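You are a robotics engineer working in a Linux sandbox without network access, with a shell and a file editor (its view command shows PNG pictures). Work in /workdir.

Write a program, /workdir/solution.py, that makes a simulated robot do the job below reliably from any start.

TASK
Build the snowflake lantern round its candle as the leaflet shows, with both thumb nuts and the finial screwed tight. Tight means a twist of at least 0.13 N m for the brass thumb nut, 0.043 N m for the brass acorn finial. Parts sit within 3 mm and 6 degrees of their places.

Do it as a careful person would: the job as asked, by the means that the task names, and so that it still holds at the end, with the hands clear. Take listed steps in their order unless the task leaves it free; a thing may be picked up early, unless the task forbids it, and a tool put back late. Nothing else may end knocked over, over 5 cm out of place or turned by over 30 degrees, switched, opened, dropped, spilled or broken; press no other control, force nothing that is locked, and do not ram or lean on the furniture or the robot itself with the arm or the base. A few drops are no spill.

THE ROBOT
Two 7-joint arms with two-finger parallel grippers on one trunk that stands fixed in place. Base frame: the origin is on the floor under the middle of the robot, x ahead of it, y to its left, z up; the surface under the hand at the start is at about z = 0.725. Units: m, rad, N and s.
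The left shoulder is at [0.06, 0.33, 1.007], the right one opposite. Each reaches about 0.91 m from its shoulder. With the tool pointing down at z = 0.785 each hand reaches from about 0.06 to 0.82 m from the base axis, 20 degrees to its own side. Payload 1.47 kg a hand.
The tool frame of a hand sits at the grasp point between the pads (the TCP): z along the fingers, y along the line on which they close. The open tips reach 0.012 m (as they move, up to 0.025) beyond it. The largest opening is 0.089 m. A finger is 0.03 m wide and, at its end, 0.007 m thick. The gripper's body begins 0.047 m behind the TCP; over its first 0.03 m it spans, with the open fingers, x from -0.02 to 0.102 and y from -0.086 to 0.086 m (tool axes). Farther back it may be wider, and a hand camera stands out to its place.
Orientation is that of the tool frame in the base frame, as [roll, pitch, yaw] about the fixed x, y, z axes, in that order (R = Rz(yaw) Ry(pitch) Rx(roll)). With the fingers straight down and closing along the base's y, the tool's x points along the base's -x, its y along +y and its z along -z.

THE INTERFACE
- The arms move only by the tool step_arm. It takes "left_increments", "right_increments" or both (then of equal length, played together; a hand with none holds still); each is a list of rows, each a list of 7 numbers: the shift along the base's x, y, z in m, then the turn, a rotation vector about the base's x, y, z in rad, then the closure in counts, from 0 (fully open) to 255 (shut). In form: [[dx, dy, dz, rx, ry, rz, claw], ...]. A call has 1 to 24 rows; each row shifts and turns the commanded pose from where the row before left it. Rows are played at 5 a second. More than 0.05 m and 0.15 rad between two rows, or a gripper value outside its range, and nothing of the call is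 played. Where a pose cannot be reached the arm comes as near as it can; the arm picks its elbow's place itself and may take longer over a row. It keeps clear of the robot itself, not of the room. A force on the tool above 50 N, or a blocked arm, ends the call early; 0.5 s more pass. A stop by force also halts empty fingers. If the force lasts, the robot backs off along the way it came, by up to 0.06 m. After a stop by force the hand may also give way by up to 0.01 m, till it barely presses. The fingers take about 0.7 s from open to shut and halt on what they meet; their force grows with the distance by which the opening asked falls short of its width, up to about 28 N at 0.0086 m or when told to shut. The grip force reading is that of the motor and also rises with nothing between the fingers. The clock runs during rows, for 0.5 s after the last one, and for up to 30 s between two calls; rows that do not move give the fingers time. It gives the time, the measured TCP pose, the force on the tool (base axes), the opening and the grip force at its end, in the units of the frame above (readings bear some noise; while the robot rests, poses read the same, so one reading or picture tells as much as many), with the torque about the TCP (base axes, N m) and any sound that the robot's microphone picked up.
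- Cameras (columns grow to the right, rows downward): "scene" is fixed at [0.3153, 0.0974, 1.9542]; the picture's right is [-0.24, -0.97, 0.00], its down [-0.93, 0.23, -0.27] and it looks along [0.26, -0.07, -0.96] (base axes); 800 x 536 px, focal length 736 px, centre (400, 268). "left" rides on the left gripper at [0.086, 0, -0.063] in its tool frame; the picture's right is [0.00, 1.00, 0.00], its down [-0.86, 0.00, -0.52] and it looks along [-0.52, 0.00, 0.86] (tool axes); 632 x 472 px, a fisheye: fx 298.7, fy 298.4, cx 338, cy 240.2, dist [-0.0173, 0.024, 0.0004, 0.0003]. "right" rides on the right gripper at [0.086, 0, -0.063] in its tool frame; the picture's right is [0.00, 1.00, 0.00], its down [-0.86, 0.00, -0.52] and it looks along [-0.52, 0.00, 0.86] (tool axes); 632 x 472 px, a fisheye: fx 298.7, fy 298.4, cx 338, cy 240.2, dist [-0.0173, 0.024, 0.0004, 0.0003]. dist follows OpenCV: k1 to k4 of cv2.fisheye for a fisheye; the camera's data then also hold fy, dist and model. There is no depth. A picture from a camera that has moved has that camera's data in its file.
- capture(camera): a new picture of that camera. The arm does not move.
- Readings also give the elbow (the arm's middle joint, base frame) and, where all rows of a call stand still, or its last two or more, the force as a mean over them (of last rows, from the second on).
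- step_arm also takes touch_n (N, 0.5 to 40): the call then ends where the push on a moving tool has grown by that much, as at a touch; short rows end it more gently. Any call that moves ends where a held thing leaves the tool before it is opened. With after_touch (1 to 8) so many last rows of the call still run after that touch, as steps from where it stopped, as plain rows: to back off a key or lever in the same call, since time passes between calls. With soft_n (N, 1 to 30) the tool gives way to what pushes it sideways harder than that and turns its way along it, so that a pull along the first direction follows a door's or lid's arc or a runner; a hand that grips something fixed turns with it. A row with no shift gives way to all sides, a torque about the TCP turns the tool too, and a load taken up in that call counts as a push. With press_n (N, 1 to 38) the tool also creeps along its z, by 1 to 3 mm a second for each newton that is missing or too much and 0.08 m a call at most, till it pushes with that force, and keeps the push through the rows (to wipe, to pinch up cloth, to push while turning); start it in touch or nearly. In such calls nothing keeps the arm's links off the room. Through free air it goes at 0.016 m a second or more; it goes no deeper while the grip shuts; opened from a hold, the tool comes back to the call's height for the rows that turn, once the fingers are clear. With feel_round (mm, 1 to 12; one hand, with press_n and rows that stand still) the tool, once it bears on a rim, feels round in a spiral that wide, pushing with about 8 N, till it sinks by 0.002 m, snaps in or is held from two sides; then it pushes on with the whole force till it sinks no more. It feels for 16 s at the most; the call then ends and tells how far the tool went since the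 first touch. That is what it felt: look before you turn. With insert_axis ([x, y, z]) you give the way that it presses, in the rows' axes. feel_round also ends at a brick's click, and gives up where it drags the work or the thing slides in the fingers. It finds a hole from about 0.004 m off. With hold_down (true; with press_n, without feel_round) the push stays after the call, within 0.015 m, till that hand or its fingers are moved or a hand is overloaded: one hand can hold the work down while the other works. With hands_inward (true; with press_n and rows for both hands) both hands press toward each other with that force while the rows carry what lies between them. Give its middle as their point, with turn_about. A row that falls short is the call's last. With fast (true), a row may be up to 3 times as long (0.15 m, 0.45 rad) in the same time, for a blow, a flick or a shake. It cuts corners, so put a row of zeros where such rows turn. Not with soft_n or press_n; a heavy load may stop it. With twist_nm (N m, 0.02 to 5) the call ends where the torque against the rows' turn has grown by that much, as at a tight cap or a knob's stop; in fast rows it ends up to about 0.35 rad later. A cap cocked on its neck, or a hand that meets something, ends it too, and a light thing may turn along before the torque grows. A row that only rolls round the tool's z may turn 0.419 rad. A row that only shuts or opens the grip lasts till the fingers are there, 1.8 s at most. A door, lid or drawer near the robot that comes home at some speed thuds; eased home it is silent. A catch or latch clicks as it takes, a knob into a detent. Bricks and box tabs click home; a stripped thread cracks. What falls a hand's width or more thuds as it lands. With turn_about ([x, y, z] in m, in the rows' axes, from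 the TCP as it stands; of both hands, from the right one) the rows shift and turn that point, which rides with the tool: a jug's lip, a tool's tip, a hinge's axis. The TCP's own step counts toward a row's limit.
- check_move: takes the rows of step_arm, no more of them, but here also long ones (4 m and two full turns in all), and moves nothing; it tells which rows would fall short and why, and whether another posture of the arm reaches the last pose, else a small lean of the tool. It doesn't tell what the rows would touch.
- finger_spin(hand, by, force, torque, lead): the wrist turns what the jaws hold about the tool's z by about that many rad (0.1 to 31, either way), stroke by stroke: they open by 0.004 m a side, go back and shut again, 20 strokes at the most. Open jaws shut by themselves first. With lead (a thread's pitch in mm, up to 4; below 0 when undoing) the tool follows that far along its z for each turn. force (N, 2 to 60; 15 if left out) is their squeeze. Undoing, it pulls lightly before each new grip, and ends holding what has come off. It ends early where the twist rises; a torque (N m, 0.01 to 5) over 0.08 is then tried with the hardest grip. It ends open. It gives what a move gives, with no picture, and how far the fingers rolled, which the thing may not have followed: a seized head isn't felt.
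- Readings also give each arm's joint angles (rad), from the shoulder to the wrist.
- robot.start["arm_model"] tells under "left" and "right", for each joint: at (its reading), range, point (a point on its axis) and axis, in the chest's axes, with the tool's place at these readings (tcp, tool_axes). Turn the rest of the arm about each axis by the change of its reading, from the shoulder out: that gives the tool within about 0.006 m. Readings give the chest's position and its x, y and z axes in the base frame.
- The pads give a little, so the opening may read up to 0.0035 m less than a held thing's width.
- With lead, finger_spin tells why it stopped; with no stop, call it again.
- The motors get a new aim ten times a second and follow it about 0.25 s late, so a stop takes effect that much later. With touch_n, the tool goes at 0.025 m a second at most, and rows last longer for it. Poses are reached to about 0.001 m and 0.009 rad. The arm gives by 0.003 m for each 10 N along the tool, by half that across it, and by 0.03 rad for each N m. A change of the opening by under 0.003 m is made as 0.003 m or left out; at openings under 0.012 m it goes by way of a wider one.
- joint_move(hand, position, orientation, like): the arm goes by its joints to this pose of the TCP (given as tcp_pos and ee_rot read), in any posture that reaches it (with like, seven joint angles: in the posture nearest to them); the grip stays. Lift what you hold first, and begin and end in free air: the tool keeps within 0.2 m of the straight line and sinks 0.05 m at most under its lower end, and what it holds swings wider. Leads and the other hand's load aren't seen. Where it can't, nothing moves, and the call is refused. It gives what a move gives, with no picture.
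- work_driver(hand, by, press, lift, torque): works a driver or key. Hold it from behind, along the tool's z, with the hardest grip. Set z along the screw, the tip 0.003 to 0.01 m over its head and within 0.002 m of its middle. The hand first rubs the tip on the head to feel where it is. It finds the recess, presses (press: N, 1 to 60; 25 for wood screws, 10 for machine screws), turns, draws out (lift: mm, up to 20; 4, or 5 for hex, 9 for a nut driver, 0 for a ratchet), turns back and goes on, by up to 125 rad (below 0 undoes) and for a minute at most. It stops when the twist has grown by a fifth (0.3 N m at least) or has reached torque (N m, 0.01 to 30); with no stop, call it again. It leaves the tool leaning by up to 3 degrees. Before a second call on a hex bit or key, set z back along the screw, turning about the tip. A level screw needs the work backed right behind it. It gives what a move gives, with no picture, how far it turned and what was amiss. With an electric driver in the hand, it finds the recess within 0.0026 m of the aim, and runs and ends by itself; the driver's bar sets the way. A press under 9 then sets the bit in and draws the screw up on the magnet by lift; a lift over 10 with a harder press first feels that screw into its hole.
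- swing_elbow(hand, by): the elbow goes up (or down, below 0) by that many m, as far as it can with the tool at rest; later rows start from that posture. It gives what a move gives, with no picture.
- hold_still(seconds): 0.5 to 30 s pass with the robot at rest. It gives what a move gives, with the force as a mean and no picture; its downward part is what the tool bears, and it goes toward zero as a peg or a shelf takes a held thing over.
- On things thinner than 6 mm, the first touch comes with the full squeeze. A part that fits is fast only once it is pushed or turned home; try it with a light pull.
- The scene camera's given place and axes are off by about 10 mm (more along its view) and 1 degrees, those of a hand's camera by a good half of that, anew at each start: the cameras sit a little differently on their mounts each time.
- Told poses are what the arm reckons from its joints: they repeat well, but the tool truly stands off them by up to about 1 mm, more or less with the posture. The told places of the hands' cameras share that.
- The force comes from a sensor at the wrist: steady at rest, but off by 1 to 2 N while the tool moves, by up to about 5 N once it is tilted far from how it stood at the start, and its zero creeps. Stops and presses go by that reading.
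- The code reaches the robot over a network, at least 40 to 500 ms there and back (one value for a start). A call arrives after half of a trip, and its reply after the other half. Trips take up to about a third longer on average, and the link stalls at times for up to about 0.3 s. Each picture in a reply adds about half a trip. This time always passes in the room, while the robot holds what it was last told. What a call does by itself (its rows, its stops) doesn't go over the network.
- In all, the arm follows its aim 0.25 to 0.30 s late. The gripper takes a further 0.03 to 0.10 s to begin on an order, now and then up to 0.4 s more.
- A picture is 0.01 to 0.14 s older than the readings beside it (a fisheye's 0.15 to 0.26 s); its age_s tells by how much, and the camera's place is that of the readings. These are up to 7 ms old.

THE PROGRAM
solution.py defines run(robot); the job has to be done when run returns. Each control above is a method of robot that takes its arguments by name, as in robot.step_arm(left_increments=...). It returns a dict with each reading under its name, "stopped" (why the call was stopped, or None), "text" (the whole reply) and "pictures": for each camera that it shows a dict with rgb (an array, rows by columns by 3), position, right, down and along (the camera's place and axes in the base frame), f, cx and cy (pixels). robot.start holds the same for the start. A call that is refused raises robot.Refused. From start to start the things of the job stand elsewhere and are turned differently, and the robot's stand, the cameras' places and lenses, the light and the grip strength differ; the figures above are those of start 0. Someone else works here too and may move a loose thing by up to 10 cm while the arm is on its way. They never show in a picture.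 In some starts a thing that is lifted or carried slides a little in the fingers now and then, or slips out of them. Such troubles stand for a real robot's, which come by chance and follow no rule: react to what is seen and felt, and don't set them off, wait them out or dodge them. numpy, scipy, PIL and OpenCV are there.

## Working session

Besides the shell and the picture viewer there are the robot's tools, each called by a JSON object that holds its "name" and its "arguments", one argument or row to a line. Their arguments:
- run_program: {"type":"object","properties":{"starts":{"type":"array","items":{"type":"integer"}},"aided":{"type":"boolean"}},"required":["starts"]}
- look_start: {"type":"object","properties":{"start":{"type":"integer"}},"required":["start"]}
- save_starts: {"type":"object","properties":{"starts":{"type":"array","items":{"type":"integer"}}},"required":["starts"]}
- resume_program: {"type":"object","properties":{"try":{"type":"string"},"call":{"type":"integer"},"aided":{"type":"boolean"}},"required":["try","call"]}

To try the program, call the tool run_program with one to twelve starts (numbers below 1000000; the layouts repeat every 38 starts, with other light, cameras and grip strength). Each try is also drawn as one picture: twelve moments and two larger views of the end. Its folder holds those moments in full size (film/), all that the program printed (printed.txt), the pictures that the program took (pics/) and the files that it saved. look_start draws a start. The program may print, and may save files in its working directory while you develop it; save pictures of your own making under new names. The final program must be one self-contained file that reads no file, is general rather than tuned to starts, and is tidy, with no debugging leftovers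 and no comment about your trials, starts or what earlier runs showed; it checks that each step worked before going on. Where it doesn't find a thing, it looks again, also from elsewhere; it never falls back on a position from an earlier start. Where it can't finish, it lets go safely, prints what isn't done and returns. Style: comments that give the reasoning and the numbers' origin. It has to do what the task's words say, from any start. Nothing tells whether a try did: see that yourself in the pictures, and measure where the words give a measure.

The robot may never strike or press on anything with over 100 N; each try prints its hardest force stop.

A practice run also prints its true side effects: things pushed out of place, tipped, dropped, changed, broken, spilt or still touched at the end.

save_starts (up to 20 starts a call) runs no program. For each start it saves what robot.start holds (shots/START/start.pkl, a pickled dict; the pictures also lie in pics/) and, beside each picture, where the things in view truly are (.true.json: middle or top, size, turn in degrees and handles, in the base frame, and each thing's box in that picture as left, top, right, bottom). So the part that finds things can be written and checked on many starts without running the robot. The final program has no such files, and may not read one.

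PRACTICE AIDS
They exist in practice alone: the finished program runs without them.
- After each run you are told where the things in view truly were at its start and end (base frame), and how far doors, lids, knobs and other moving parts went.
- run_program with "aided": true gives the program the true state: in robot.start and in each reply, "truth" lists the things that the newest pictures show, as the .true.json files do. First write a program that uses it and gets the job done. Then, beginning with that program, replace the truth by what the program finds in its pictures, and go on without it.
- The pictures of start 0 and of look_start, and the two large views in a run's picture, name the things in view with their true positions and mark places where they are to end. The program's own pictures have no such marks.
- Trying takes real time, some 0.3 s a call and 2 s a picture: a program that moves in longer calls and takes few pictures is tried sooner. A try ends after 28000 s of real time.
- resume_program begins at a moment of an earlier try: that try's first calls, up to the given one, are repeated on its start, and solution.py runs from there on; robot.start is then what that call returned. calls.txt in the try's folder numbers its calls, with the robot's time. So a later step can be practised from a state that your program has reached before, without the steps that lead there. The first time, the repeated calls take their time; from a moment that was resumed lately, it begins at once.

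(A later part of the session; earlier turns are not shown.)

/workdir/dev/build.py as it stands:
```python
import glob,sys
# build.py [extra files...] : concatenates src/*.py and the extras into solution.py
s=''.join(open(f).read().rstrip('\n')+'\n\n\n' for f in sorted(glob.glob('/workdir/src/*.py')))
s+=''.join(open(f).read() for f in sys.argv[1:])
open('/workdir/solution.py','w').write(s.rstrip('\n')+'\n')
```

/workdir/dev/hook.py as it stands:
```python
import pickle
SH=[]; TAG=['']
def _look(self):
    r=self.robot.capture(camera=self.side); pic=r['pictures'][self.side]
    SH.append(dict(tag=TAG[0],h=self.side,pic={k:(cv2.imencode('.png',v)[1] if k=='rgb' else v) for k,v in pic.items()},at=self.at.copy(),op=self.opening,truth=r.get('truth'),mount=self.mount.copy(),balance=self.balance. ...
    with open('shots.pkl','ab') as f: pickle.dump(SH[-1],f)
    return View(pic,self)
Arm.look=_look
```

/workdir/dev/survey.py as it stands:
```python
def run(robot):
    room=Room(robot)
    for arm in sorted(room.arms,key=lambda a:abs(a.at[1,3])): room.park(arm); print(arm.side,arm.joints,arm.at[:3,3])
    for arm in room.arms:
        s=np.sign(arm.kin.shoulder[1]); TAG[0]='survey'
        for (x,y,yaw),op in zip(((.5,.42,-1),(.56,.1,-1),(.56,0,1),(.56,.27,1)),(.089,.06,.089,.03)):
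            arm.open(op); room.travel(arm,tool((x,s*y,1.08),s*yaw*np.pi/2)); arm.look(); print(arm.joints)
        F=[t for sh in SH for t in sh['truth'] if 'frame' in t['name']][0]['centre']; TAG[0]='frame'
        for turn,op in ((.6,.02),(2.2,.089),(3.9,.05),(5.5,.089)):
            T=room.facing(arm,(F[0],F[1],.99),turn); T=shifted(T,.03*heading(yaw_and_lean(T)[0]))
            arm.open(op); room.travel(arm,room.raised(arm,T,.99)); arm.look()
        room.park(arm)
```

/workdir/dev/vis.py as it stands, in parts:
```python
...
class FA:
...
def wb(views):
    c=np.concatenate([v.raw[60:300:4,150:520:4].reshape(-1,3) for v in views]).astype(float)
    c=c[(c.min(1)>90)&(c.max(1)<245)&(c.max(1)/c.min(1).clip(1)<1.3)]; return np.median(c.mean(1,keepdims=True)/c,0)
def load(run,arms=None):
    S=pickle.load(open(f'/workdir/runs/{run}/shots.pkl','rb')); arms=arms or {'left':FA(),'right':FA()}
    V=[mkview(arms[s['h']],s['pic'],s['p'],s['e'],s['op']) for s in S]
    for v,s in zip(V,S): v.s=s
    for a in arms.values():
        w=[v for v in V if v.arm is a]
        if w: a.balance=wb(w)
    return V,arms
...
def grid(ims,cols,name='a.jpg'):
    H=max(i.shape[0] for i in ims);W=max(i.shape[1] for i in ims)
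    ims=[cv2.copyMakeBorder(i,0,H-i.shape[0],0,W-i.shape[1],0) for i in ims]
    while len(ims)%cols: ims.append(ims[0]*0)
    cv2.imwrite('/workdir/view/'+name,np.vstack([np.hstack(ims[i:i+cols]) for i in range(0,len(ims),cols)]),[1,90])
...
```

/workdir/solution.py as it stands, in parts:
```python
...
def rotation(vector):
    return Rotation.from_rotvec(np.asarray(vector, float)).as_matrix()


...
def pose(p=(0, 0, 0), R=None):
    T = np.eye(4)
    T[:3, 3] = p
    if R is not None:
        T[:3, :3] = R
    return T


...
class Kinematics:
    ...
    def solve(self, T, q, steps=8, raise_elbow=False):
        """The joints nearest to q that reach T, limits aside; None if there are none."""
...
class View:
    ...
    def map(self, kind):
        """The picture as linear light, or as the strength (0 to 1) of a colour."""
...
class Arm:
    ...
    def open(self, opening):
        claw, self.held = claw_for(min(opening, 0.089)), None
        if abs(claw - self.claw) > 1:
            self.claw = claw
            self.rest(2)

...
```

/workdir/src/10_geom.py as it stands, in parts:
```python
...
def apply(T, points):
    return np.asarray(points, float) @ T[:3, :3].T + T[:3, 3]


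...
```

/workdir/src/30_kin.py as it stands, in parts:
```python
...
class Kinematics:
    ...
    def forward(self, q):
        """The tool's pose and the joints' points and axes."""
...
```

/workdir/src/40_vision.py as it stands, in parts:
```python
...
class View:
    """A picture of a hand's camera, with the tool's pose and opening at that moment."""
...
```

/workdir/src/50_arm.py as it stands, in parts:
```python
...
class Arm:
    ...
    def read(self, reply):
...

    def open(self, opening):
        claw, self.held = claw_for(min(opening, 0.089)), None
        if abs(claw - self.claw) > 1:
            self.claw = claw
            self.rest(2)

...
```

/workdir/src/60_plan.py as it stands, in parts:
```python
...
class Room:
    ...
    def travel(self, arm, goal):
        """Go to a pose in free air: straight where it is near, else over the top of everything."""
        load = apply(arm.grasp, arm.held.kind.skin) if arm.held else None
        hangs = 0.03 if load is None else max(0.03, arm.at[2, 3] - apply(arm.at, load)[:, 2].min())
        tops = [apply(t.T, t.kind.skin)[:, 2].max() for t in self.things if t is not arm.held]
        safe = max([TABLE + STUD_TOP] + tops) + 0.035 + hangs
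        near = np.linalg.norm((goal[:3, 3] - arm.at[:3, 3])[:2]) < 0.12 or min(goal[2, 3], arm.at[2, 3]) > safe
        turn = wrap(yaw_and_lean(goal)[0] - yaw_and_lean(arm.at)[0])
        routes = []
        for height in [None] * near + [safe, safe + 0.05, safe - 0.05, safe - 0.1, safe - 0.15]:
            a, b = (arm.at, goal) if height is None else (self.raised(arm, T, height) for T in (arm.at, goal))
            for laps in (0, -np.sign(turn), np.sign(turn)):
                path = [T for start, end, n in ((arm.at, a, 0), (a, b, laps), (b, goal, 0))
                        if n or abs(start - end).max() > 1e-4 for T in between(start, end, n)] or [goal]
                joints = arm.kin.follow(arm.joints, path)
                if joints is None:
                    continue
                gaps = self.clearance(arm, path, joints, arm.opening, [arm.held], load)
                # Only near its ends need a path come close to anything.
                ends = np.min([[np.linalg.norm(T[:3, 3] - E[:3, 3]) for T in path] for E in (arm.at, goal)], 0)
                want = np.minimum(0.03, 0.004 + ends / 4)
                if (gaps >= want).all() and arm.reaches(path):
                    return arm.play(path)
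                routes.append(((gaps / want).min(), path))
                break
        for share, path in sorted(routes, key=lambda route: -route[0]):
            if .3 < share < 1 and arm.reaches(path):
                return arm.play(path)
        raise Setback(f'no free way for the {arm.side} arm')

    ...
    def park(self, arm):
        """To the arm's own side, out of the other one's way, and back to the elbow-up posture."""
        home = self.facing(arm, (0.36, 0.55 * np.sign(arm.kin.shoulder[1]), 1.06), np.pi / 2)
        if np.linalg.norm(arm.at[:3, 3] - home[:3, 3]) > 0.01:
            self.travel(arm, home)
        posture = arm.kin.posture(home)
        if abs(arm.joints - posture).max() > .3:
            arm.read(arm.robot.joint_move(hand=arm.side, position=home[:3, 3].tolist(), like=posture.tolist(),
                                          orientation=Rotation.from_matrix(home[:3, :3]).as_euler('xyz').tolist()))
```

{"name": "run_program", "arguments": {
  "starts": [0,1],
  "aided": true
}}

```text
start 0: the program crashed; ended at 0 s after 0 calls; force stops 0; side effects: none; picture: runs/019_start0/film.png
truly, at the start (base frame, m): red lantern frame middle [0.635, 0.005, 0.81], turned -100.0 degrees; cream church candle middle [0.729, -0.145, 0.772], turned -40.0 degrees; snowflake pane middle [0.609, 0.182, 0.793], turned -76.0 degrees; snowflake pane middle [0.655, 0.194, 0.793], turned -76.0 degrees; snowflake pane middle [0.698, 0.204, 0.793], turned -76.0 degrees; snowflake pane middle [0.744, 0.216, 0.793], turned -76.0 degrees; red top rim middle [0.773, -0.357, 0.731], turned -57.0 degrees; green lantern roof middle [0.737, 0.366, 0.761], turned -105.0 degrees; brass thumb nut middle [0.649, -0.198, 0.732], turned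 110.0 degrees; brass thumb nut middle [0.606, -0.325, 0.732], turned -79.0 degrees; brass acorn finial middle [0.427, 0.007, 0.737], turned 121.0 degrees
truly, at the end (base frame, m): red lantern frame middle [0.635, 0.005, 0.81], turned -100.0 degrees; cream church candle middle [0.729, -0.145, 0.772], turned -40.0 degrees; snowflake pane middle [0.609, 0.182, 0.793], turned -76.0 degrees; snowflake pane middle [0.655, 0.194, 0.793], turned -76.0 degrees; snowflake pane middle [0.698, 0.204, 0.793], turned -76.0 degrees; snowflake pane middle [0.744, 0.216, 0.793], turned -76.0 degrees; red top rim middle [0.773, -0.357, 0.731], turned -57.0 degrees; green lantern roof middle [0.737, 0.366, 0.761], turned -105.0 degrees; brass thumb nut middle [0.649, -0.198, 0.732], turned 110.0 degrees; brass thumb nut middle [0.606, -0.325, 0.732], turned -79.0 degrees; brass acorn finial middle [0.427, 0.007, 0.737], turned 121.0 degrees
Traceback (most recent call last):
  File "solution.py", line 713, in run
    for arm in sorted(room.arms,key=lambda a:abs(a.at[1,3])): room.park(arm); print(arm.side,arm.joints,arm.at[:3,3])
                                                              ~~~~~~~~~^^^^^
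  File "solution.py", line 696, in park
    self.travel(arm, home)
    ~~~~~~~~~~~^^^^^^^^^^^
  File "solution.py", line 665, in travel
    for height in [None] * near + [safe, safe + 0.05, safe - 0.05, safe - 0.1, safe - 0.15]:
                  ~~~~~~~^~~~~~
TypeError: can't multiply sequence by non-int of type 'numpy.bool'

start 1: the program crashed; ended at 0 s after 0 calls; force stops 0; side effects: none; picture: runs/019_start1/film.png
truly, at the start (base frame, m): red lantern frame middle [0.569, -0.036, 0.81], turned -88.0 degrees; cream church candle middle [0.674, -0.177, 0.772], turned -38.0 degrees; snowflake pane middle [0.432, 0.197, 0.793], turned -119.0 degrees; snowflake pane middle [0.474, 0.174, 0.793], turned -119.0 degrees; snowflake pane middle [0.512, 0.154, 0.793], turned -119.0 degrees; snowflake pane middle [0.554, 0.131, 0.793], turned -119.0 degrees; red top rim middle [0.577, -0.384, 0.731], turned -47.0 degrees; green lantern roof middle [0.603, 0.356, 0.761], turned 100.0 degrees; brass thumb nut middle [0.684, -0.019, 0.732], turned -160.0 degrees; brass thumb nut middle [0.528, -0.215, 0.732], turned 164.0 degrees; brass acorn finial middle [0.742, 0.265, 0.737], turned -176.0 degrees; pane holder middle [0.493, 0.164, 0.739], turned -119.0 degrees
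truly, at the end (base frame, m): red lantern frame middle [0.569, -0.036, 0.81], turned -88.0 degrees; cream church candle middle [0.674, -0.177, 0.772], turned -38.0 degrees; snowflake pane middle [0.432, 0.197, 0.793], turned -119.0 degrees; snowflake pane middle [0.474, 0.174, 0.793], turned -119.0 degrees; snowflake pane middle [0.512, 0.154, 0.793], turned -119.0 degrees; snowflake pane middle [0.554, 0.131, 0.793], turned -119.0 degrees; red top rim middle [0.577, -0.384, 0.731], turned -47.0 degrees; green lantern roof middle [0.603, 0.356, 0.761], turned 100.0 degrees; brass thumb nut middle [0.684, -0.019, 0.732], turned -160.0 degrees; brass thumb nut middle [0.528, -0.215, 0.732], turned 164.0 degrees; brass acorn finial middle [0.742, 0.265, 0.737], turned -176.0 degrees; pane holder middle [0.493, 0.164, 0.739], turned -119.0 degrees
Traceback (most recent call last):
  File "solution.py", line 713, in run
    for arm in sorted(room.arms,key=lambda a:abs(a.at[1,3])): room.park(arm); print(arm.side,arm.joints,arm.at[:3,3])
                                                              ~~~~~~~~~^^^^^
  File "solution.py", line 696, in park
    self.travel(arm, home)
    ~~~~~~~~~~~^^^^^^^^^^^
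  File "solution.py", line 665, in travel
    for height in [None] * near + [safe, safe + 0.05, safe - 0.05, safe - 0.1, safe - 0.15]:
                  ~~~~~~~^~~~~~
TypeError: can't multiply sequence by non-int of type 'numpy.bool'
```

```bash
cd /workdir; sed -i 's/\[None\] \* near/[None] * int(near)/' src/60_plan.py; cat > dev/mock0.py <<'E'
import sys,pickle,numpy as np,runpy,json,os
G=runpy.run_path('/workdir/solution.py'); globals().update({k:v for k,v in G.items() if not k.startswith('__')})
class Robot:
    class Refused(Exception): pass
    def __init__(s,n):
        s.start=d=pickle.load(open(f'/workdir/shots/{n}/start.pkl','rb')); s.r=dict(d); s.n=0
        s.K={h:Kinematics(d['arm_model'][h],np.array([0,0,1.007])) for h in ('left','right')}; s.truth=json.load(open(f'/workdir/shots/{n}/pics/000_scene.true.json'))['things']
    def T(s,h): return pose(s.r[h+'_tcp_pos'],Rotation.from_euler('xyz',s.r[h+'_ee_rot']).as_matrix())
    def set(s,h,T,q): s.r.update({h+'_tcp_pos':T[:3,3],h+'_ee_rot':Rotation.from_matrix(T[:3,:3]).as_euler('xyz'),h+'_joint angles':q})
    def step_arm(s,**kw):
        h='left' if 'left_increments' in kw else 'right'; s.n+=1; json.dumps(kw)
        for r in kw[h+'_increments']:
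            assert np.linalg.norm(r[:3])<.05 and np.linalg.norm(r[3:6])<.15
            T=s.T(h); T=pose(T[:3,3]+r[:3],rotation(r[3:6])@T[:3,:3]); s.set(h,T,s.K[h].solve(T,s.r[h+'_joint angles'])); s.r[h+'_opening']=.089*(1-r[6]/255)
        return s.r
    def check_move(s,**kw): return {}
    def joint_move(s,hand,position,orientation,like): s.r[hand+'_joint angles']=like; return s.r
    def capture(s,camera): return dict(s.r,truth=s.truth)
os.chdir('/tmp')
for n in map(int,sys.argv[1:]):
    r=Robot(n); run(r); print(n,'calls',r.n)
E
python dev/build.py dev/hook.py dev/survey.py; time python dev/mock0.py 0 1 12 36 34 | tail -30; rm -f /tmp/shots.pkl
```

```text
[-0.64302238 -0.11170926  0.41272685  1.82927679  0.04573486  1.41464365
  1.33121062]
[-0.17641556  0.34013751  0.77521697  1.3806465  -0.23605029  1.51495034
  2.15365099]
[-0.03673714  0.74511795  1.20659046  1.03037883 -0.69831764  1.74280824
 -0.65737428]
[-1.09330847  0.54263084  1.60087707  1.58305286 -0.54237079  1.57586215
 -1.06115835]
36 calls 37
right [-6.33143516e-01 -3.63133586e-01  0.00000000e+00  2.13603936e+00
  8.75038703e-05  1.36875600e+00 -1.57096327e+00] [ 0.36 -0.55  1.06]
left [-0.74990808 -0.36562185  0.09681509  2.13619826  0.03544746  1.36949819
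  1.53678283] [0.36 0.55 1.06]
[-0.5325298  -0.10645313  0.31009216  1.82883234  0.0329211   1.41415753
  1.34160706]
[-0.1001793   0.3178096   0.66943117  1.38257977 -0.1954315   1.50766123
  2.12772035]
[-0.01191172  0.70177737  1.11282745  1.03789137 -0.62455286  1.71334817
 -0.68673204]
[-1.08697694  0.3794519   1.46459164  1.59834451 -0.37793484  1.50578852
 -1.17545585]
[-0.79690926 -0.12045388  0.55477044  1.82870839  0.06475902  1.4154666
  1.31548679]
[-0.26889683  0.37857601  0.91238234  1.37713289 -0.2968193   1.5277949
  2.19166771]
[-0.05914621  0.80037817  1.31691259  1.02280707 -0.78962631  1.78163725
 -0.62323234]
[-1.064315    0.70302193  1.71185982  1.56653284 -0.69819455  1.6651668
 -0.95914594]
34 calls 36
real	0m3.540s
user	0m3.536s
sys	0m0.138s
```

{"name": "run_program", "arguments": {
  "starts": [0],
  "aided": true
}}

```text
start 0: the program ran to its end; ended at 126 s after 74 calls; force stops 0; side effects: none; picture: runs/020_start0/film.png
truly, at the start (base frame, m): red lantern frame middle [0.635, 0.005, 0.81], turned -100.0 degrees; cream church candle middle [0.729, -0.145, 0.772], turned -40.0 degrees; snowflake pane middle [0.609, 0.182, 0.793], turned -76.0 degrees; snowflake pane middle [0.655, 0.194, 0.793], turned -76.0 degrees; snowflake pane middle [0.698, 0.204, 0.793], turned -76.0 degrees; snowflake pane middle [0.744, 0.216, 0.793], turned -76.0 degrees; red top rim middle [0.773, -0.357, 0.731], turned -57.0 degrees; green lantern roof middle [0.737, 0.366, 0.761], turned -105.0 degrees; brass thumb nut middle [0.649, -0.198, 0.732], turned 110.0 degrees; brass thumb nut middle [0.606, -0.325, 0.732], turned -79.0 degrees; brass acorn finial middle [0.427, 0.007, 0.737], turned 121.0 degrees
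truly, at the end (base frame, m): red lantern frame middle [0.635, 0.005, 0.81], turned -100.0 degrees; cream church candle middle [0.729, -0.145, 0.772], turned -40.0 degrees; snowflake pane middle [0.609, 0.182, 0.793], turned -76.0 degrees; snowflake pane middle [0.655, 0.194, 0.793], turned -76.0 degrees; snowflake pane middle [0.698, 0.204, 0.793], turned -76.0 degrees; snowflake pane middle [0.744, 0.216, 0.793], turned -76.0 degrees; red top rim middle [0.773, -0.357, 0.731], turned -57.0 degrees; green lantern roof middle [0.737, 0.366, 0.761], turned -105.0 degrees; brass thumb nut middle [0.649, -0.198, 0.732], turned 110.0 degrees; brass thumb nut middle [0.606, -0.325, 0.732], turned -79.0 degrees; brass acorn finial middle [0.427, 0.007, 0.737], turned 121.0 degrees
right [-0.595 -0.365 -0.028  2.138 -0.014  1.367 -1.559] [ 0.3601 -0.5496  1.0593]
left [-0.394 -0.372 -0.201  2.136 -0.07   1.372  1.637] [0.3599 0.5502 1.0598]
[-0.173 -0.099 -0.026  1.827 -0.007  1.415  1.375]
[ 0.194  0.276  0.295  1.381 -0.084  1.499  2.054]
[ 0.147  0.571  0.731  1.054 -0.37   1.639 -0.805]
[-0.456  0.108  0.614  1.609 -0.063  1.447 -1.405]
[-0.682 -0.113  0.452  1.829  0.044  1.41   1.337]
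[-0.225  0.354  0.843  1.382 -0.262  1.518  2.171]
[-0.058  0.771  1.272  1.035 -0.747  1.759 -0.642]
[-1.082  0.658  1.688  1.576 -0.654  1.635 -0.99 ]
```

```bash
cd /workdir; python - <<'E'
s=open('src/60_plan.py').read()
s=s.replace('''        load = apply(arm.grasp''','''        arm.raise_elbow()
        load = apply(arm.grasp''')
s=s[:s.index("        posture = arm.kin.posture(home)")]+'\n\n'
s=s.replace("out of the other one's way, and back to the elbow-up posture.","out of the other one's way.")
open('src/60_plan.py','w').write(s)
s=open('src/50_arm.py').read()
s=s.replace('''    def open(self''','''    def raise_elbow(self):
        """From move to move the elbow wanders to one side; the plans count on it standing up."""
        posture = self.kin.posture(self.at)
        if posture is not None:
            sunk = self.kin.forward(posture)[1][3] - self.kin.forward(self.joints)[1][3]
            if np.linalg.norm(sunk) > 0.05:
                self.read(self.robot.swing_elbow(hand=self.side, by=max(0.02, 2 * float(sunk[2]))))

    def open(self''')
open('src/50_arm.py','w').write(s)
s=open('dev/survey.py').read()
s=s.replace("def run(robot):","""_re=Arm.raise_elbow
def re(self):
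    q=self.joints; _re(self)
    if self.joints is not q: print('swing',q[2],self.joints[2],self.stopped,end='; ')
Arm.raise_elbow=re
def run(robot):""").replace("; print(arm.joints)","").replace("; print(arm.side,arm.joints,arm.at[:3,3])","")
open('dev/survey.py','w').write(s)
E
python dev/build.py dev/hook.py dev/survey.py
```

```text
(no output)
```

{"name": "run_program", "arguments": {
  "starts": [2],
  "aided": true
}}

```text
start 2: the program ran to its end; ended at 113 s after 79 calls; force stops 0; side effects: none; picture: runs/021_start2/film.png
truly, at the start (base frame, m): red lantern frame middle [0.564, -0.179, 0.81], turned -64.0 degrees; cream church candle middle [0.658, -0.342, 0.772], turned -5.0 degrees; snowflake pane middle [0.6, 0.035, 0.793], turned -90.0 degrees; snowflake pane middle [0.648, 0.035, 0.793], turned -90.0 degrees; snowflake pane middle [0.692, 0.035, 0.793], turned -90.0 degrees; snowflake pane middle [0.74, 0.035, 0.793], turned -90.0 degrees; red top rim middle [0.762, -0.531, 0.731], turned -13.0 degrees; green lantern roof middle [0.695, 0.22, 0.761], turned -85.0 degrees; brass thumb nut middle [0.562, -0.416, 0.732], turned -123.0 degrees; brass thumb nut middle [0.725, -0.275, 0.732], turned 44.0 degrees; brass acorn finial middle [0.497, -0.037, 0.737], turned 156.0 degrees
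truly, at the end (base frame, m): red lantern frame middle [0.564, -0.179, 0.81], turned -64.0 degrees; cream church candle middle [0.658, -0.342, 0.772], turned -5.0 degrees; snowflake pane middle [0.6, 0.035, 0.793], turned -90.0 degrees; snowflake pane middle [0.648, 0.035, 0.793], turned -90.0 degrees; snowflake pane middle [0.692, 0.035, 0.793], turned -90.0 degrees; snowflake pane middle [0.74, 0.035, 0.793], turned -90.0 degrees; red top rim middle [0.762, -0.531, 0.731], turned -13.0 degrees; green lantern roof middle [0.695, 0.22, 0.761], turned -85.0 degrees; brass thumb nut middle [0.562, -0.416, 0.732], turned -123.0 degrees; brass thumb nut middle [0.725, -0.275, 0.732], turned 44.0 degrees; brass acorn finial middle [0.497, -0.037, 0.737], turned 156.0 degrees
swing 0.799 0.356 None; swing -0.499 -0.257 None; swing 0.951 0.257 None; swing -0.632 -0.354 None; swing 0.895 0.747 None; swing 0.764 0.394 None;
```

```bash
cd /workdir; sed -i "s/    if self.joints is not q: print.*/    pass/" dev/survey.py; python dev/build.py dev/hook.py dev/survey.py
```

```text
(no output)
```

{"name": "run_program", "arguments": {
  "starts": [41,43,47,50,51,53,56,59,64,67,72,74],
  "aided": true
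}}

```text
start 41: the program ran to its end; ended at 100 s after 74 calls; force stops 0; side effects: none; picture: runs/022_start41/film.png
truly, at the start (base frame, m): red lantern frame middle [0.523, 0.13, 0.81], turned -102.0 degrees; cream church candle middle [0.58, -0.011, 0.772], turned -1.0 degrees; snowflake pane middle [0.593, 0.332, 0.793], turned -90.0 degrees; snowflake pane middle [0.641, 0.332, 0.793], turned -90.0 degrees; snowflake pane middle [0.685, 0.332, 0.793], turned -90.0 degrees; snowflake pane middle [0.733, 0.332, 0.793], turned -90.0 degrees; red top rim middle [0.747, -0.23, 0.731], turned 45.0 degrees; green lantern roof middle [0.424, 0.494, 0.761], turned 77.0 degrees; brass thumb nut middle [0.476, -0.015, 0.732], turned 119.0 degrees; brass thumb nut middle [0.381, -0.1, 0.732], turned -92.0 degrees; brass acorn finial middle [0.706, 0.15, 0.737], turned -180.0 degrees
truly, at the end (base frame, m): red lantern frame middle [0.523, 0.13, 0.81], turned -102.0 degrees; cream church candle middle [0.58, -0.011, 0.772], turned -1.0 degrees; snowflake pane middle [0.593, 0.332, 0.793], turned -90.0 degrees; snowflake pane middle [0.641, 0.332, 0.793], turned -90.0 degrees; snowflake pane middle [0.685, 0.332, 0.793], turned -90.0 degrees; snowflake pane middle [0.733, 0.332, 0.793], turned -90.0 degrees; red top rim middle [0.747, -0.23, 0.731], turned 45.0 degrees; green lantern roof middle [0.424, 0.494, 0.761], turned 77.0 degrees; brass thumb nut middle [0.476, -0.015, 0.732], turned 119.0 degrees; brass thumb nut middle [0.381, -0.1, 0.732], turned -92.0 degrees; brass acorn finial middle [0.706, 0.15, 0.737], turned -180.0 degrees

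start 43: the program ran to its end; ended at 129 s after 80 calls; force stops 0; side effects: none; picture: runs/022_start43/film.png
truly, at the start (base frame, m): red lantern frame middle [0.4, -0.135, 0.81], turned 15.0 degrees; cream church candle middle [0.588, -0.139, 0.772], turned 9.0 degrees; snowflake pane middle [0.582, 0.098, 0.793], turned -83.0 degrees; snowflake pane middle [0.629, 0.104, 0.793], turned -83.0 degrees; snowflake pane middle [0.673, 0.109, 0.793], turned -83.0 degrees; snowflake pane middle [0.72, 0.115, 0.793], turned -83.0 degrees; red top rim middle [0.639, -0.37, 0.731], turned 11.0 degrees; green lantern roof middle [0.806, 0.345, 0.761], turned 90.0 degrees; brass thumb nut middle [0.648, -0.007, 0.732], turned 149.0 degrees; brass thumb nut middle [0.563, -0.075, 0.732], turned -125.0 degrees; brass acorn finial middle [0.701, 0.312, 0.737], turned -62.0 degrees; pane holder middle [0.651, 0.106, 0.739], turned -83.0 degrees
truly, at the end (base frame, m): red lantern frame middle [0.4, -0.135, 0.81], turned 15.0 degrees; cream church candle middle [0.588, -0.139, 0.772], turned 9.0 degrees; snowflake pane middle [0.582, 0.098, 0.793], turned -83.0 degrees; snowflake pane middle [0.629, 0.104, 0.793], turned -83.0 degrees; snowflake pane middle [0.673, 0.109, 0.793], turned -83.0 degrees; snowflake pane middle [0.72, 0.115, 0.793], turned -83.0 degrees; red top rim middle [0.639, -0.37, 0.731], turned 11.0 degrees; green lantern roof middle [0.806, 0.345, 0.761], turned 90.0 degrees; brass thumb nut middle [0.648, -0.007, 0.732], turned 149.0 degrees; brass thumb nut middle [0.563, -0.075, 0.732], turned -125.0 degrees; brass acorn finial middle [0.701, 0.312, 0.737], turned -62.0 degrees

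start 47: the program ran to its end; ended at 105 s after 75 calls; force stops 0; side effects: none; picture: runs/022_start47/film.png
truly, at the start (base frame, m): red lantern frame middle [0.597, -0.019, 0.81], turned -108.0 degrees; cream church candle middle [0.759, -0.008, 0.772], turned 36.0 degrees; snowflake pane middle [0.557, 0.176, 0.793], turned -97.0 degrees; snowflake pane middle [0.605, 0.17, 0.793], turned -97.0 degrees; snowflake pane middle [0.648, 0.165, 0.793], turned -97.0 degrees; snowflake pane middle [0.696, 0.159, 0.793], turned -97.0 degrees; red top rim middle [0.726, -0.305, 0.731], turned 103.0 degrees; green lantern roof middle [0.711, 0.455, 0.761], turned 164.0 degrees; brass thumb nut middle [0.69, -0.147, 0.732], turned -49.0 degrees; brass thumb nut middle [0.771, 0.134, 0.732], turned 178.0 degrees; brass acorn finial middle [0.616, 0.304, 0.737], turned 138.0 degrees; pane holder middle [0.627, 0.167, 0.739], turned -97.0 degrees
truly, at the end (base frame, m): red lantern frame middle [0.597, -0.019, 0.81], turned -108.0 degrees; cream church candle middle [0.759, -0.008, 0.772], turned 36.0 degrees; snowflake pane middle [0.557, 0.176, 0.793], turned -97.0 degrees; snowflake pane middle [0.605, 0.17, 0.793], turned -97.0 degrees; snowflake pane middle [0.648, 0.165, 0.793], turned -97.0 degrees; snowflake pane middle [0.696, 0.159, 0.793], turned -97.0 degrees; red top rim middle [0.726, -0.305, 0.731], turned 103.0 degrees; green lantern roof middle [0.711, 0.455, 0.761], turned 164.0 degrees; brass thumb nut middle [0.69, -0.147, 0.732], turned -49.0 degrees; brass thumb nut middle [0.771, 0.134, 0.732], turned 178.0 degrees; brass acorn finial middle [0.616, 0.304, 0.737], turned 138.0 degrees

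start 50: the program ran to its end; ended at 103 s after 76 calls; force stops 0; side effects: none; picture: runs/022_start50/film.png
truly, at the start (base frame, m): red lantern frame middle [0.566, -0.135, 0.81], turned 70.0 degrees; cream church candle middle [0.614, 0.023, 0.772], turned 4.0 degrees; snowflake pane middle [0.568, 0.131, 0.793], turned -90.0 degrees; snowflake pane middle [0.616, 0.131, 0.793], turned -90.0 degrees; snowflake pane middle [0.659, 0.131, 0.793], turned -90.0 degrees; snowflake pane middle [0.707, 0.13, 0.793], turned -90.0 degrees; red top rim middle [0.51, -0.413, 0.731], turned -163.0 degrees; green lantern roof middle [0.597, 0.28, 0.761], turned 173.0 degrees; brass thumb nut middle [0.632, -0.333, 0.732], turned 98.0 degrees; brass thumb nut middle [0.845, -0.348, 0.732], turned -126.0 degrees; brass acorn finial middle [0.4, 0.136, 0.737], turned -12.0 degrees
truly, at the end (base frame, m): red lantern frame middle [0.566, -0.135, 0.81], turned 70.0 degrees; cream church candle middle [0.614, 0.023, 0.772], turned 4.0 degrees; snowflake pane middle [0.568, 0.131, 0.793], turned -90.0 degrees; snowflake pane middle [0.616, 0.131, 0.793], turned -90.0 degrees; snowflake pane middle [0.659, 0.131, 0.793], turned -90.0 degrees; snowflake pane middle [0.707, 0.13, 0.793], turned -90.0 degrees; red top rim middle [0.51, -0.413, 0.731], turned -163.0 degrees; green lantern roof middle [0.597, 0.28, 0.761], turned 173.0 degrees; brass thumb nut middle [0.632, -0.333, 0.732], turned 98.0 degrees; brass thumb nut middle [0.845, -0.348, 0.732], turned -126.0 degrees; brass acorn finial middle [0.4, 0.136, 0.737], turned -12.0 degrees

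start 51: the program ran to its end; ended at 123 s after 78 calls; force stops 0; side effects: none; picture: runs/022_start51/film.png
truly, at the start (base frame, m): red lantern frame middle [0.6, 0.052, 0.81], turned -83.0 degrees; cream church candle middle [0.7, -0.148, 0.772], turned -176.0 degrees; snowflake pane middle [0.573, 0.259, 0.793], turned -105.0 degrees; snowflake pane middle [0.62, 0.247, 0.793], turned -105.0 degrees; snowflake pane middle [0.662, 0.235, 0.793], turned -105.0 degrees; snowflake pane middle [0.708, 0.223, 0.793], turned -105.0 degrees; red top rim middle [0.693, -0.33, 0.731], turned 33.0 degrees; green lantern roof middle [0.837, 0.348, 0.761], turned 90.0 degrees; brass thumb nut middle [0.704, -0.076, 0.732], turned -151.0 degrees; brass thumb nut middle [0.744, -0.034, 0.732], turned -5.0 degrees; brass acorn finial middle [0.715, 0.387, 0.737], turned 42.0 degrees; pane holder middle [0.641, 0.241, 0.739], turned -105.0 degrees
truly, at the end (base frame, m): red lantern frame middle [0.6, 0.052, 0.81], turned -83.0 degrees; cream church candle middle [0.7, -0.148, 0.772], turned -176.0 degrees; snowflake pane middle [0.573, 0.259, 0.793], turned -105.0 degrees; snowflake pane middle [0.62, 0.247, 0.793], turned -105.0 degrees; snowflake pane middle [0.662, 0.235, 0.793], turned -105.0 degrees; snowflake pane middle [0.708, 0.223, 0.793], turned -105.0 degrees; red top rim middle [0.693, -0.33, 0.731], turned 33.0 degrees; green lantern roof middle [0.837, 0.348, 0.761], turned 90.0 degrees; brass thumb nut middle [0.704, -0.076, 0.732], turned -151.0 degrees; brass thumb nut middle [0.744, -0.034, 0.732], turned -5.0 degrees; brass acorn finial middle [0.715, 0.387, 0.737], turned 42.0 degrees

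start 53: the program ran to its end; ended at 110 s after 77 calls; force stops 0; side effects: none; picture: runs/022_start53/film.png
truly, at the start (base frame, m): red lantern frame middle [0.561, -0.144, 0.81], turned -102.0 degrees; cream church candle middle [0.419, -0.29, 0.772], turned -32.0 degrees; snowflake pane middle [0.529, 0.049, 0.793], turned -95.0 degrees; snowflake pane middle [0.577, 0.046, 0.793], turned -95.0 degrees; snowflake pane middle [0.621, 0.042, 0.793], turned -95.0 degrees; snowflake pane middle [0.669, 0.039, 0.793], turned -95.0 degrees; red top rim middle [0.545, -0.447, 0.731], turned -92.0 degrees; green lantern roof middle [0.83, 0.162, 0.761], turned -128.0 degrees; brass thumb nut middle [0.705, -0.249, 0.732], turned -104.0 degrees; brass thumb nut middle [0.521, -0.292, 0.732], turned -38.0 degrees; brass acorn finial middle [0.583, 0.247, 0.737], turned 84.0 degrees
truly, at the end (base frame, m): red lantern frame middle [0.561, -0.144, 0.81], turned -102.0 degrees; cream church candle middle [0.419, -0.29, 0.772], turned -32.0 degrees; snowflake pane middle [0.529, 0.049, 0.793], turned -95.0 degrees; snowflake pane middle [0.577, 0.046, 0.793], turned -95.0 degrees; snowflake pane middle [0.621, 0.042, 0.793], turned -95.0 degrees; snowflake pane middle [0.669, 0.039, 0.793], turned -95.0 degrees; red top rim middle [0.545, -0.447, 0.731], turned -92.0 degrees; green lantern roof middle [0.83, 0.162, 0.761], turned -128.0 degrees; brass thumb nut middle [0.705, -0.249, 0.732], turned -104.0 degrees; brass thumb nut middle [0.521, -0.292, 0.732], turned -38.0 degrees; brass acorn finial middle [0.583, 0.247, 0.737], turned 84.0 degrees

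start 56: the program ran to its end; ended at 119 s after 76 calls; force stops 0; side effects: none; picture: runs/022_start56/film.png
truly, at the start (base frame, m): red lantern frame middle [0.64, 0.004, 0.81], turned 82.0 degrees; cream church candle middle [0.51, -0.036, 0.772], turned 91.0 degrees; snowflake pane middle [0.488, 0.217, 0.793], turned -64.0 degrees; snowflake pane middle [0.531, 0.238, 0.793], turned -64.0 degrees; snowflake pane middle [0.571, 0.257, 0.793], turned -64.0 degrees; snowflake pane middle [0.614, 0.278, 0.793], turned -64.0 degrees; red top rim middle [0.574, -0.228, 0.731], turned -135.0 degrees; green lantern roof middle [0.811, 0.389, 0.761], turned -54.0 degrees; brass thumb nut middle [0.353, 0.017, 0.732], turned 82.0 degrees; brass thumb nut middle [0.712, -0.144, 0.732], turned 132.0 degrees; brass acorn finial middle [0.603, 0.421, 0.737], turned 71.0 degrees; pane holder middle [0.551, 0.248, 0.739], turned -64.0 degrees
truly, at the end (base frame, m): red lantern frame middle [0.64, 0.004, 0.81], turned 82.0 degrees; cream church candle middle [0.51, -0.036, 0.772], turned 91.0 degrees; snowflake pane middle [0.488, 0.217, 0.793], turned -64.0 degrees; snowflake pane middle [0.531, 0.238, 0.793], turned -64.0 degrees; snowflake pane middle [0.571, 0.257, 0.793], turned -64.0 degrees; snowflake pane middle [0.614, 0.278, 0.793], turned -64.0 degrees; red top rim middle [0.574, -0.228, 0.731], turned -135.0 degrees; green lantern roof middle [0.811, 0.389, 0.761], turned -54.0 degrees; brass thumb nut middle [0.353, 0.017, 0.732], turned 82.0 degrees; brass thumb nut middle [0.712, -0.144, 0.732], turned 132.0 degrees; brass acorn finial middle [0.603, 0.421, 0.737], turned 71.0 degrees

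start 59: the program ran to its end; ended at 117 s after 77 calls; force stops 0; side effects: none; picture: runs/022_start59/film.png
truly, at the start (base frame, m): red lantern frame middle [0.555, -0.173, 0.81], turned -156.0 degrees; cream church candle middle [0.717, -0.29, 0.772], turned -87.0 degrees; snowflake pane middle [0.46, 0.079, 0.793], turned -111.0 degrees; snowflake pane middle [0.505, 0.062, 0.793], turned -111.0 degrees; snowflake pane middle [0.546, 0.047, 0.793], turned -111.0 degrees; snowflake pane middle [0.591, 0.03, 0.793], turned -111.0 degrees; red top rim middle [0.672, -0.411, 0.731], turned 84.0 degrees; green lantern roof middle [0.673, 0.298, 0.761], turned -62.0 degrees; brass thumb nut middle [0.695, -0.539, 0.732], turned -176.0 degrees; brass thumb nut middle [0.382, -0.275, 0.732], turned -161.0 degrees; brass acorn finial middle [0.887, 0.128, 0.737], turned 125.0 degrees; pane holder middle [0.526, 0.054, 0.739], turned -111.0 degrees
truly, at the end (base frame, m): red lantern frame middle [0.555, -0.173, 0.81], turned -156.0 degrees; cream church candle middle [0.717, -0.29, 0.772], turned -87.0 degrees; snowflake pane middle [0.46, 0.079, 0.793], turned -111.0 degrees; snowflake pane middle [0.505, 0.062, 0.793], turned -111.0 degrees; snowflake pane middle [0.546, 0.047, 0.793], turned -111.0 degrees; snowflake pane middle [0.591, 0.03, 0.793], turned -111.0 degrees; red top rim middle [0.672, -0.411, 0.731], turned 84.0 degrees; green lantern roof middle [0.673, 0.298, 0.761], turned -62.0 degrees; brass thumb nut middle [0.695, -0.539, 0.732], turned -176.0 degrees; brass thumb nut middle [0.382, -0.275, 0.732], turned -161.0 degrees; brass acorn finial middle [0.887, 0.128, 0.737], turned 125.0 degrees

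start 64: the program ran to its end; ended at 109 s after 73 calls; force stops 0; side effects: none; picture: runs/022_start64/film.png
truly, at the start (base frame, m): red lantern frame middle [0.427, 0.013, 0.81], turned -76.0 degrees; cream church candle middle [0.592, -0.047, 0.772], turned 150.0 degrees; snowflake pane middle [0.563, 0.239, 0.793], turned -98.0 degrees; snowflake pane middle [0.61, 0.232, 0.793], turned -98.0 degrees; snowflake pane middle [0.654, 0.225, 0.793], turned -98.0 degrees; snowflake pane middle [0.701, 0.219, 0.793], turned -98.0 degrees; red top rim middle [0.823, -0.279, 0.731], turned 3.0 degrees; green lantern roof middle [0.615, 0.398, 0.761], turned -42.0 degrees; brass thumb nut middle [0.702, -0.029, 0.732], turned 1.0 degrees; brass thumb nut middle [0.62, -0.108, 0.732], turned 174.0 degrees; brass acorn finial middle [0.464, 0.236, 0.737], turned -156.0 degrees
truly, at the end (base frame, m): red lantern frame middle [0.427, 0.013, 0.81], turned -76.0 degrees; cream church candle middle [0.592, -0.047, 0.772], turned 150.0 degrees; snowflake pane middle [0.563, 0.239, 0.793], turned -98.0 degrees; snowflake pane middle [0.61, 0.232, 0.793], turned -98.0 degrees; snowflake pane middle [0.654, 0.225, 0.793], turned -98.0 degrees; snowflake pane middle [0.701, 0.219, 0.793], turned -98.0 degrees; red top rim middle [0.823, -0.279, 0.731], turned 3.0 degrees; green lantern roof middle [0.615, 0.398, 0.761], turned -42.0 degrees; brass thumb nut middle [0.702, -0.029, 0.732], turned 1.0 degrees; brass thumb nut middle [0.62, -0.108, 0.732], turned 174.0 degrees; brass acorn finial middle [0.464, 0.236, 0.737], turned -156.0 degrees

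start 67: the program ran to its end; ended at 136 s after 77 calls; force stops 0; side effects: none; picture: runs/022_start67/film.png
truly, at the start (base frame, m): red lantern frame middle [0.705, -0.123, 0.81], turned 92.0 degrees; cream church candle middle [0.521, -0.053, 0.772], turned 160.0 degrees; snowflake pane middle [0.562, 0.066, 0.793], turned -82.0 degrees; snowflake pane middle [0.61, 0.073, 0.793], turned -82.0 degrees; snowflake pane middle [0.653, 0.079, 0.793], turned -82.0 degrees; snowflake pane middle [0.7, 0.086, 0.793], turned -82.0 degrees; red top rim middle [0.688, -0.454, 0.731], turned 26.0 degrees; green lantern roof middle [0.839, 0.243, 0.761], turned 145.0 degrees; brass thumb nut middle [0.593, -0.247, 0.732], turned -177.0 degrees; brass thumb nut middle [0.492, -0.315, 0.732], turned -8.0 degrees; brass acorn finial middle [0.68, 0.277, 0.737], turned 30.0 degrees
truly, at the end (base frame, m): red lantern frame middle [0.705, -0.123, 0.81], turned 92.0 degrees; cream church candle middle [0.521, -0.053, 0.772], turned 160.0 degrees; snowflake pane middle [0.562, 0.066, 0.793], turned -82.0 degrees; snowflake pane middle [0.61, 0.073, 0.793], turned -82.0 degrees; snowflake pane middle [0.653, 0.079, 0.793], turned -82.0 degrees; snowflake pane middle [0.7, 0.086, 0.793], turned -82.0 degrees; red top rim middle [0.688, -0.454, 0.731], turned 26.0 degrees; green lantern roof middle [0.839, 0.243, 0.761], turned 145.0 degrees; brass thumb nut middle [0.593, -0.247, 0.732], turned -177.0 degrees; brass thumb nut middle [0.492, -0.315, 0.732], turned -8.0 degrees; brass acorn finial middle [0.68, 0.277, 0.737], turned 30.0 degrees

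start 72: the program crashed; ended at 70 s after 44 calls; force stops 0; side effects: none; picture: runs/022_start72/film.png
truly, at the start (base frame, m): red lantern frame middle [0.711, -0.073, 0.81], turned 5.0 degrees; cream church candle middle [0.793, -0.252, 0.772], turned 175.0 degrees; snowflake pane middle [0.557, 0.123, 0.793], turned -89.0 degrees; snowflake pane middle [0.605, 0.123, 0.793], turned -89.0 degrees; snowflake pane middle [0.648, 0.124, 0.793], turned -89.0 degrees; snowflake pane middle [0.696, 0.125, 0.793], turned -89.0 degrees; red top rim middle [0.57, -0.273, 0.731], turned -1.0 degrees; green lantern roof middle [0.673, 0.295, 0.761], turned -171.0 degrees; brass thumb nut middle [0.542, -0.065, 0.732], turned 103.0 degrees; brass thumb nut middle [0.744, -0.193, 0.732], turned 169.0 degrees; brass acorn finial middle [0.766, 0.206, 0.737], turned 151.0 degrees; pane holder middle [0.627, 0.124, 0.739], turned -89.0 degrees
truly, at the end (base frame, m): red lantern frame middle [0.711, -0.073, 0.81], turned 5.0 degrees; cream church candle middle [0.793, -0.252, 0.772], turned 175.0 degrees; snowflake pane middle [0.557, 0.123, 0.793], turned -89.0 degrees; snowflake pane middle [0.605, 0.123, 0.793], turned -89.0 degrees; snowflake pane middle [0.648, 0.124, 0.793], turned -89.0 degrees; snowflake pane middle [0.696, 0.125, 0.793], turned -89.0 degrees; red top rim middle [0.57, -0.273, 0.731], turned -1.0 degrees; green lantern roof middle [0.673, 0.295, 0.761], turned -171.0 degrees; brass thumb nut middle [0.542, -0.065, 0.732], turned 103.0 degrees; brass thumb nut middle [0.744, -0.193, 0.732], turned 169.0 degrees; brass acorn finial middle [0.766, 0.206, 0.737], turned 151.0 degrees
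Traceback (most recent call last):
  File "solution.py", line 727, in run
    arm.open(op); room.travel(arm,tool((x,s*y,1.08),s*yaw*np.pi/2)); arm.look()
                  ~~~~~~~~~~~^^^^^^^^^^^^^^^^^^^^^^^^^^^^^^^^^^^^^^
  File "solution.py", line 693, in travel
    raise Setback(f'no free way for the {arm.side} arm')
<run_path>.Setback: no free way for the right arm

start 74: the program ran to its end; ended at 121 s after 76 calls; force stops 0; side effects: none; picture: runs/022_start74/film.png
truly, at the start (base frame, m): red lantern frame middle [0.521, -0.239, 0.81], turned 94.0 degrees; cream church candle middle [0.756, -0.279, 0.772], turned 174.0 degrees; snowflake pane middle [0.565, 0.041, 0.793], turned -80.0 degrees; snowflake pane middle [0.613, 0.049, 0.793], turned -80.0 degrees; snowflake pane middle [0.656, 0.057, 0.793], turned -80.0 degrees; snowflake pane middle [0.703, 0.066, 0.793], turned -80.0 degrees; red top rim middle [0.725, -0.517, 0.731], turned -111.0 degrees; green lantern roof middle [0.525, 0.214, 0.761], turned 94.0 degrees; brass thumb nut middle [0.671, -0.277, 0.732], turned 34.0 degrees; brass thumb nut middle [0.674, -0.184, 0.732], turned -72.0 degrees; brass acorn finial middle [0.7, -0.088, 0.737], turned 91.0 degrees
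truly, at the end (base frame, m): red lantern frame middle [0.521, -0.239, 0.81], turned 94.0 degrees; cream church candle middle [0.756, -0.279, 0.772], turned 174.0 degrees; snowflake pane middle [0.565, 0.041, 0.793], turned -80.0 degrees; snowflake pane middle [0.613, 0.049, 0.793], turned -80.0 degrees; snowflake pane middle [0.656, 0.057, 0.793], turned -80.0 degrees; snowflake pane middle [0.703, 0.066, 0.793], turned -80.0 degrees; red top rim middle [0.725, -0.517, 0.731], turned -111.0 degrees; green lantern roof middle [0.525, 0.214, 0.761], turned 94.0 degrees; brass thumb nut middle [0.671, -0.277, 0.732], turned 34.0 degrees; brass thumb nut middle [0.674, -0.184, 0.732], turned -72.0 degrees; brass acorn finial middle [0.7, -0.088, 0.737], turned 91.0 degrees
```

```bash
ls /workdir/runs; du -sh /workdir/runs; df -h /workdir | tail -1
```

```text
002_start1
004_start0
005_start27
006_start27
007_start27
008_start27
009_start27
010_start27
011_start27
012_start27
013_start27
014_start27
015_start27
016_start27
017_start27
018_start27
019_start0
019_start1
020_start0
021_start2
022_start41
022_start43
022_start47
022_start50
022_start51
022_start53
022_start56
022_start59
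022_start64
022_start67
022_start72
022_start74
535M	/workdir/runs
/dev/vda        252G  2.1G   80G   3% /
```

```bash
cd /workdir; cat >> dev/vis.py <<'E'
def load2(run,keep=False):
    if '/' not in run: run='/workdir/runs/'+run
    f=open(run+'/shots.pkl','rb'); V=[]; arms={'left':FA(),'right':FA()}
    while True:
        try: s=pickle.load(f)
        except EOFError: break
        s['pic']['rgb']=cv2.imdecode(s['pic']['rgb'],1); a=arms[s['h']]; a.side=s['h']; a.at=s['at']; a.opening=s['op']; v=View(s['pic'],a); v.s=s; V.append(v)
        if keep: a.mount=s['mount']; a.balance=s['balance']
    if not keep:
        for a in arms.values():
            w=[v for v in V if v.arm is a]
            if w: a.balance=wb(w)
    return V,arms
def small(v,sc=.5,t=None):
    im=cv2.resize(v.raw[...,::-1],None,fx=sc,fy=sc,interpolation=cv2.INTER_AREA); cv2.putText(im,t or '',(5,15),0,.5,(0,255,255),1); return im
import glob
SURV=sorted(glob.glob('/workdir/runs/02[012]_*'))
def truths(V):
    T={}
    for v in V:
        for t in v.s['truth']: T[t['name'].split()[-1],tuple(np.round(t['centre'],2))]=t
    out=[]
    for (n,c),t in T.items():
        if not any(m==n and np.linalg.norm(np.subtract(u['centre'],t['centre']))<.01 for m,u in out): out.append((n,t))
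    return out
E
cat > dev/t8.py <<'E'
exec(open('dev/vis.py').read())
V,arms=load2('022_start59'); ims=[small(v,.5,v.s['tag']) for v in V]
for r in SURV:
    V,arms=load2(r); ims.append(small(V[1],.5,r[-7:])); print(r[-7:],[(t['centre'],t['size'],t['yaw'],t['tilt']) for n,t in truths(V) if n=='leaflet'],arms['left'].balance.round(2),arms['right'].balance.round(2))
grid(ims,6)
E
python dev/t8.py
```

```text
_start0 [([0.929, 0.0, 0.858], [0.42, 0.193, 0.265], -90.0, 0)] [0.94 1.   1.07] [0.95 0.99 1.07]
_start2 [([0.917, -0.184, 0.858], [0.42, 0.193, 0.265], -95.0, 0)] [0.96 0.99 1.06] [0.95 0.99 1.07]
start41 [([0.879, 0.15, 0.858], [0.42, 0.193, 0.265], -90.0, 0)] [0.96 0.99 1.05] [0.93 1.01 1.08]
start43 [([0.879, 0.05, 0.858], [0.42, 0.193, 0.265], -90.0, 0)] [0.95 0.99 1.06] [0.94 1.   1.06]
start47 [([0.917, 0.03, 0.858], [0.42, 0.193, 0.265], -89.0, 0)] [0.93 1.   1.08] [0.95 0.99 1.07]
start50 [([0.882, -0.099, 0.858], [0.42, 0.193, 0.265], -90.0, 0)] [0.95 1.   1.07] [0.97 0.98 1.06]
start51 [([0.926, 0.0, 0.858], [0.42, 0.193, 0.265], -90.0, 0)] [0.95 0.99 1.07] [0.98 0.99 1.04]
start53 [([0.856, -0.266, 0.858], [0.42, 0.193, 0.265], -96.0, 0)] [0.97 0.99 1.04] [0.94 1.   1.06]
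start56 [([0.845, 0.041, 0.858], [0.42, 0.193, 0.265], -92.0, 0)] [0.95 0.99 1.07] [0.98 0.99 1.04]
start59 [([0.876, -0.166, 0.858], [0.42, 0.193, 0.265], -87.0, 0)] [0.92 1.   1.09] [0.96 0.99 1.06]
start64 [([0.865, 0.092, 0.858], [0.42, 0.193, 0.265], -89.0, 0)] [0.97 0.99 1.05] [0.96 0.99 1.06]
start67 [([0.929, -0.1, 0.858], [0.42, 0.193, 0.265], -90.0, 0)] [0.94 0.99 1.08] [0.95 0.99 1.08]
start72 [([0.979, 0.0, 0.858], [0.42, 0.193, 0.265], -90.0, 0)] [0.96 0.99 1.05] [1. 1. 1.]
start74 [([0.923, -0.18, 0.858], [0.42, 0.193, 0.265], -86.0, 0)] [0.91 1.   1.11] [0.94 1.   1.07]
```

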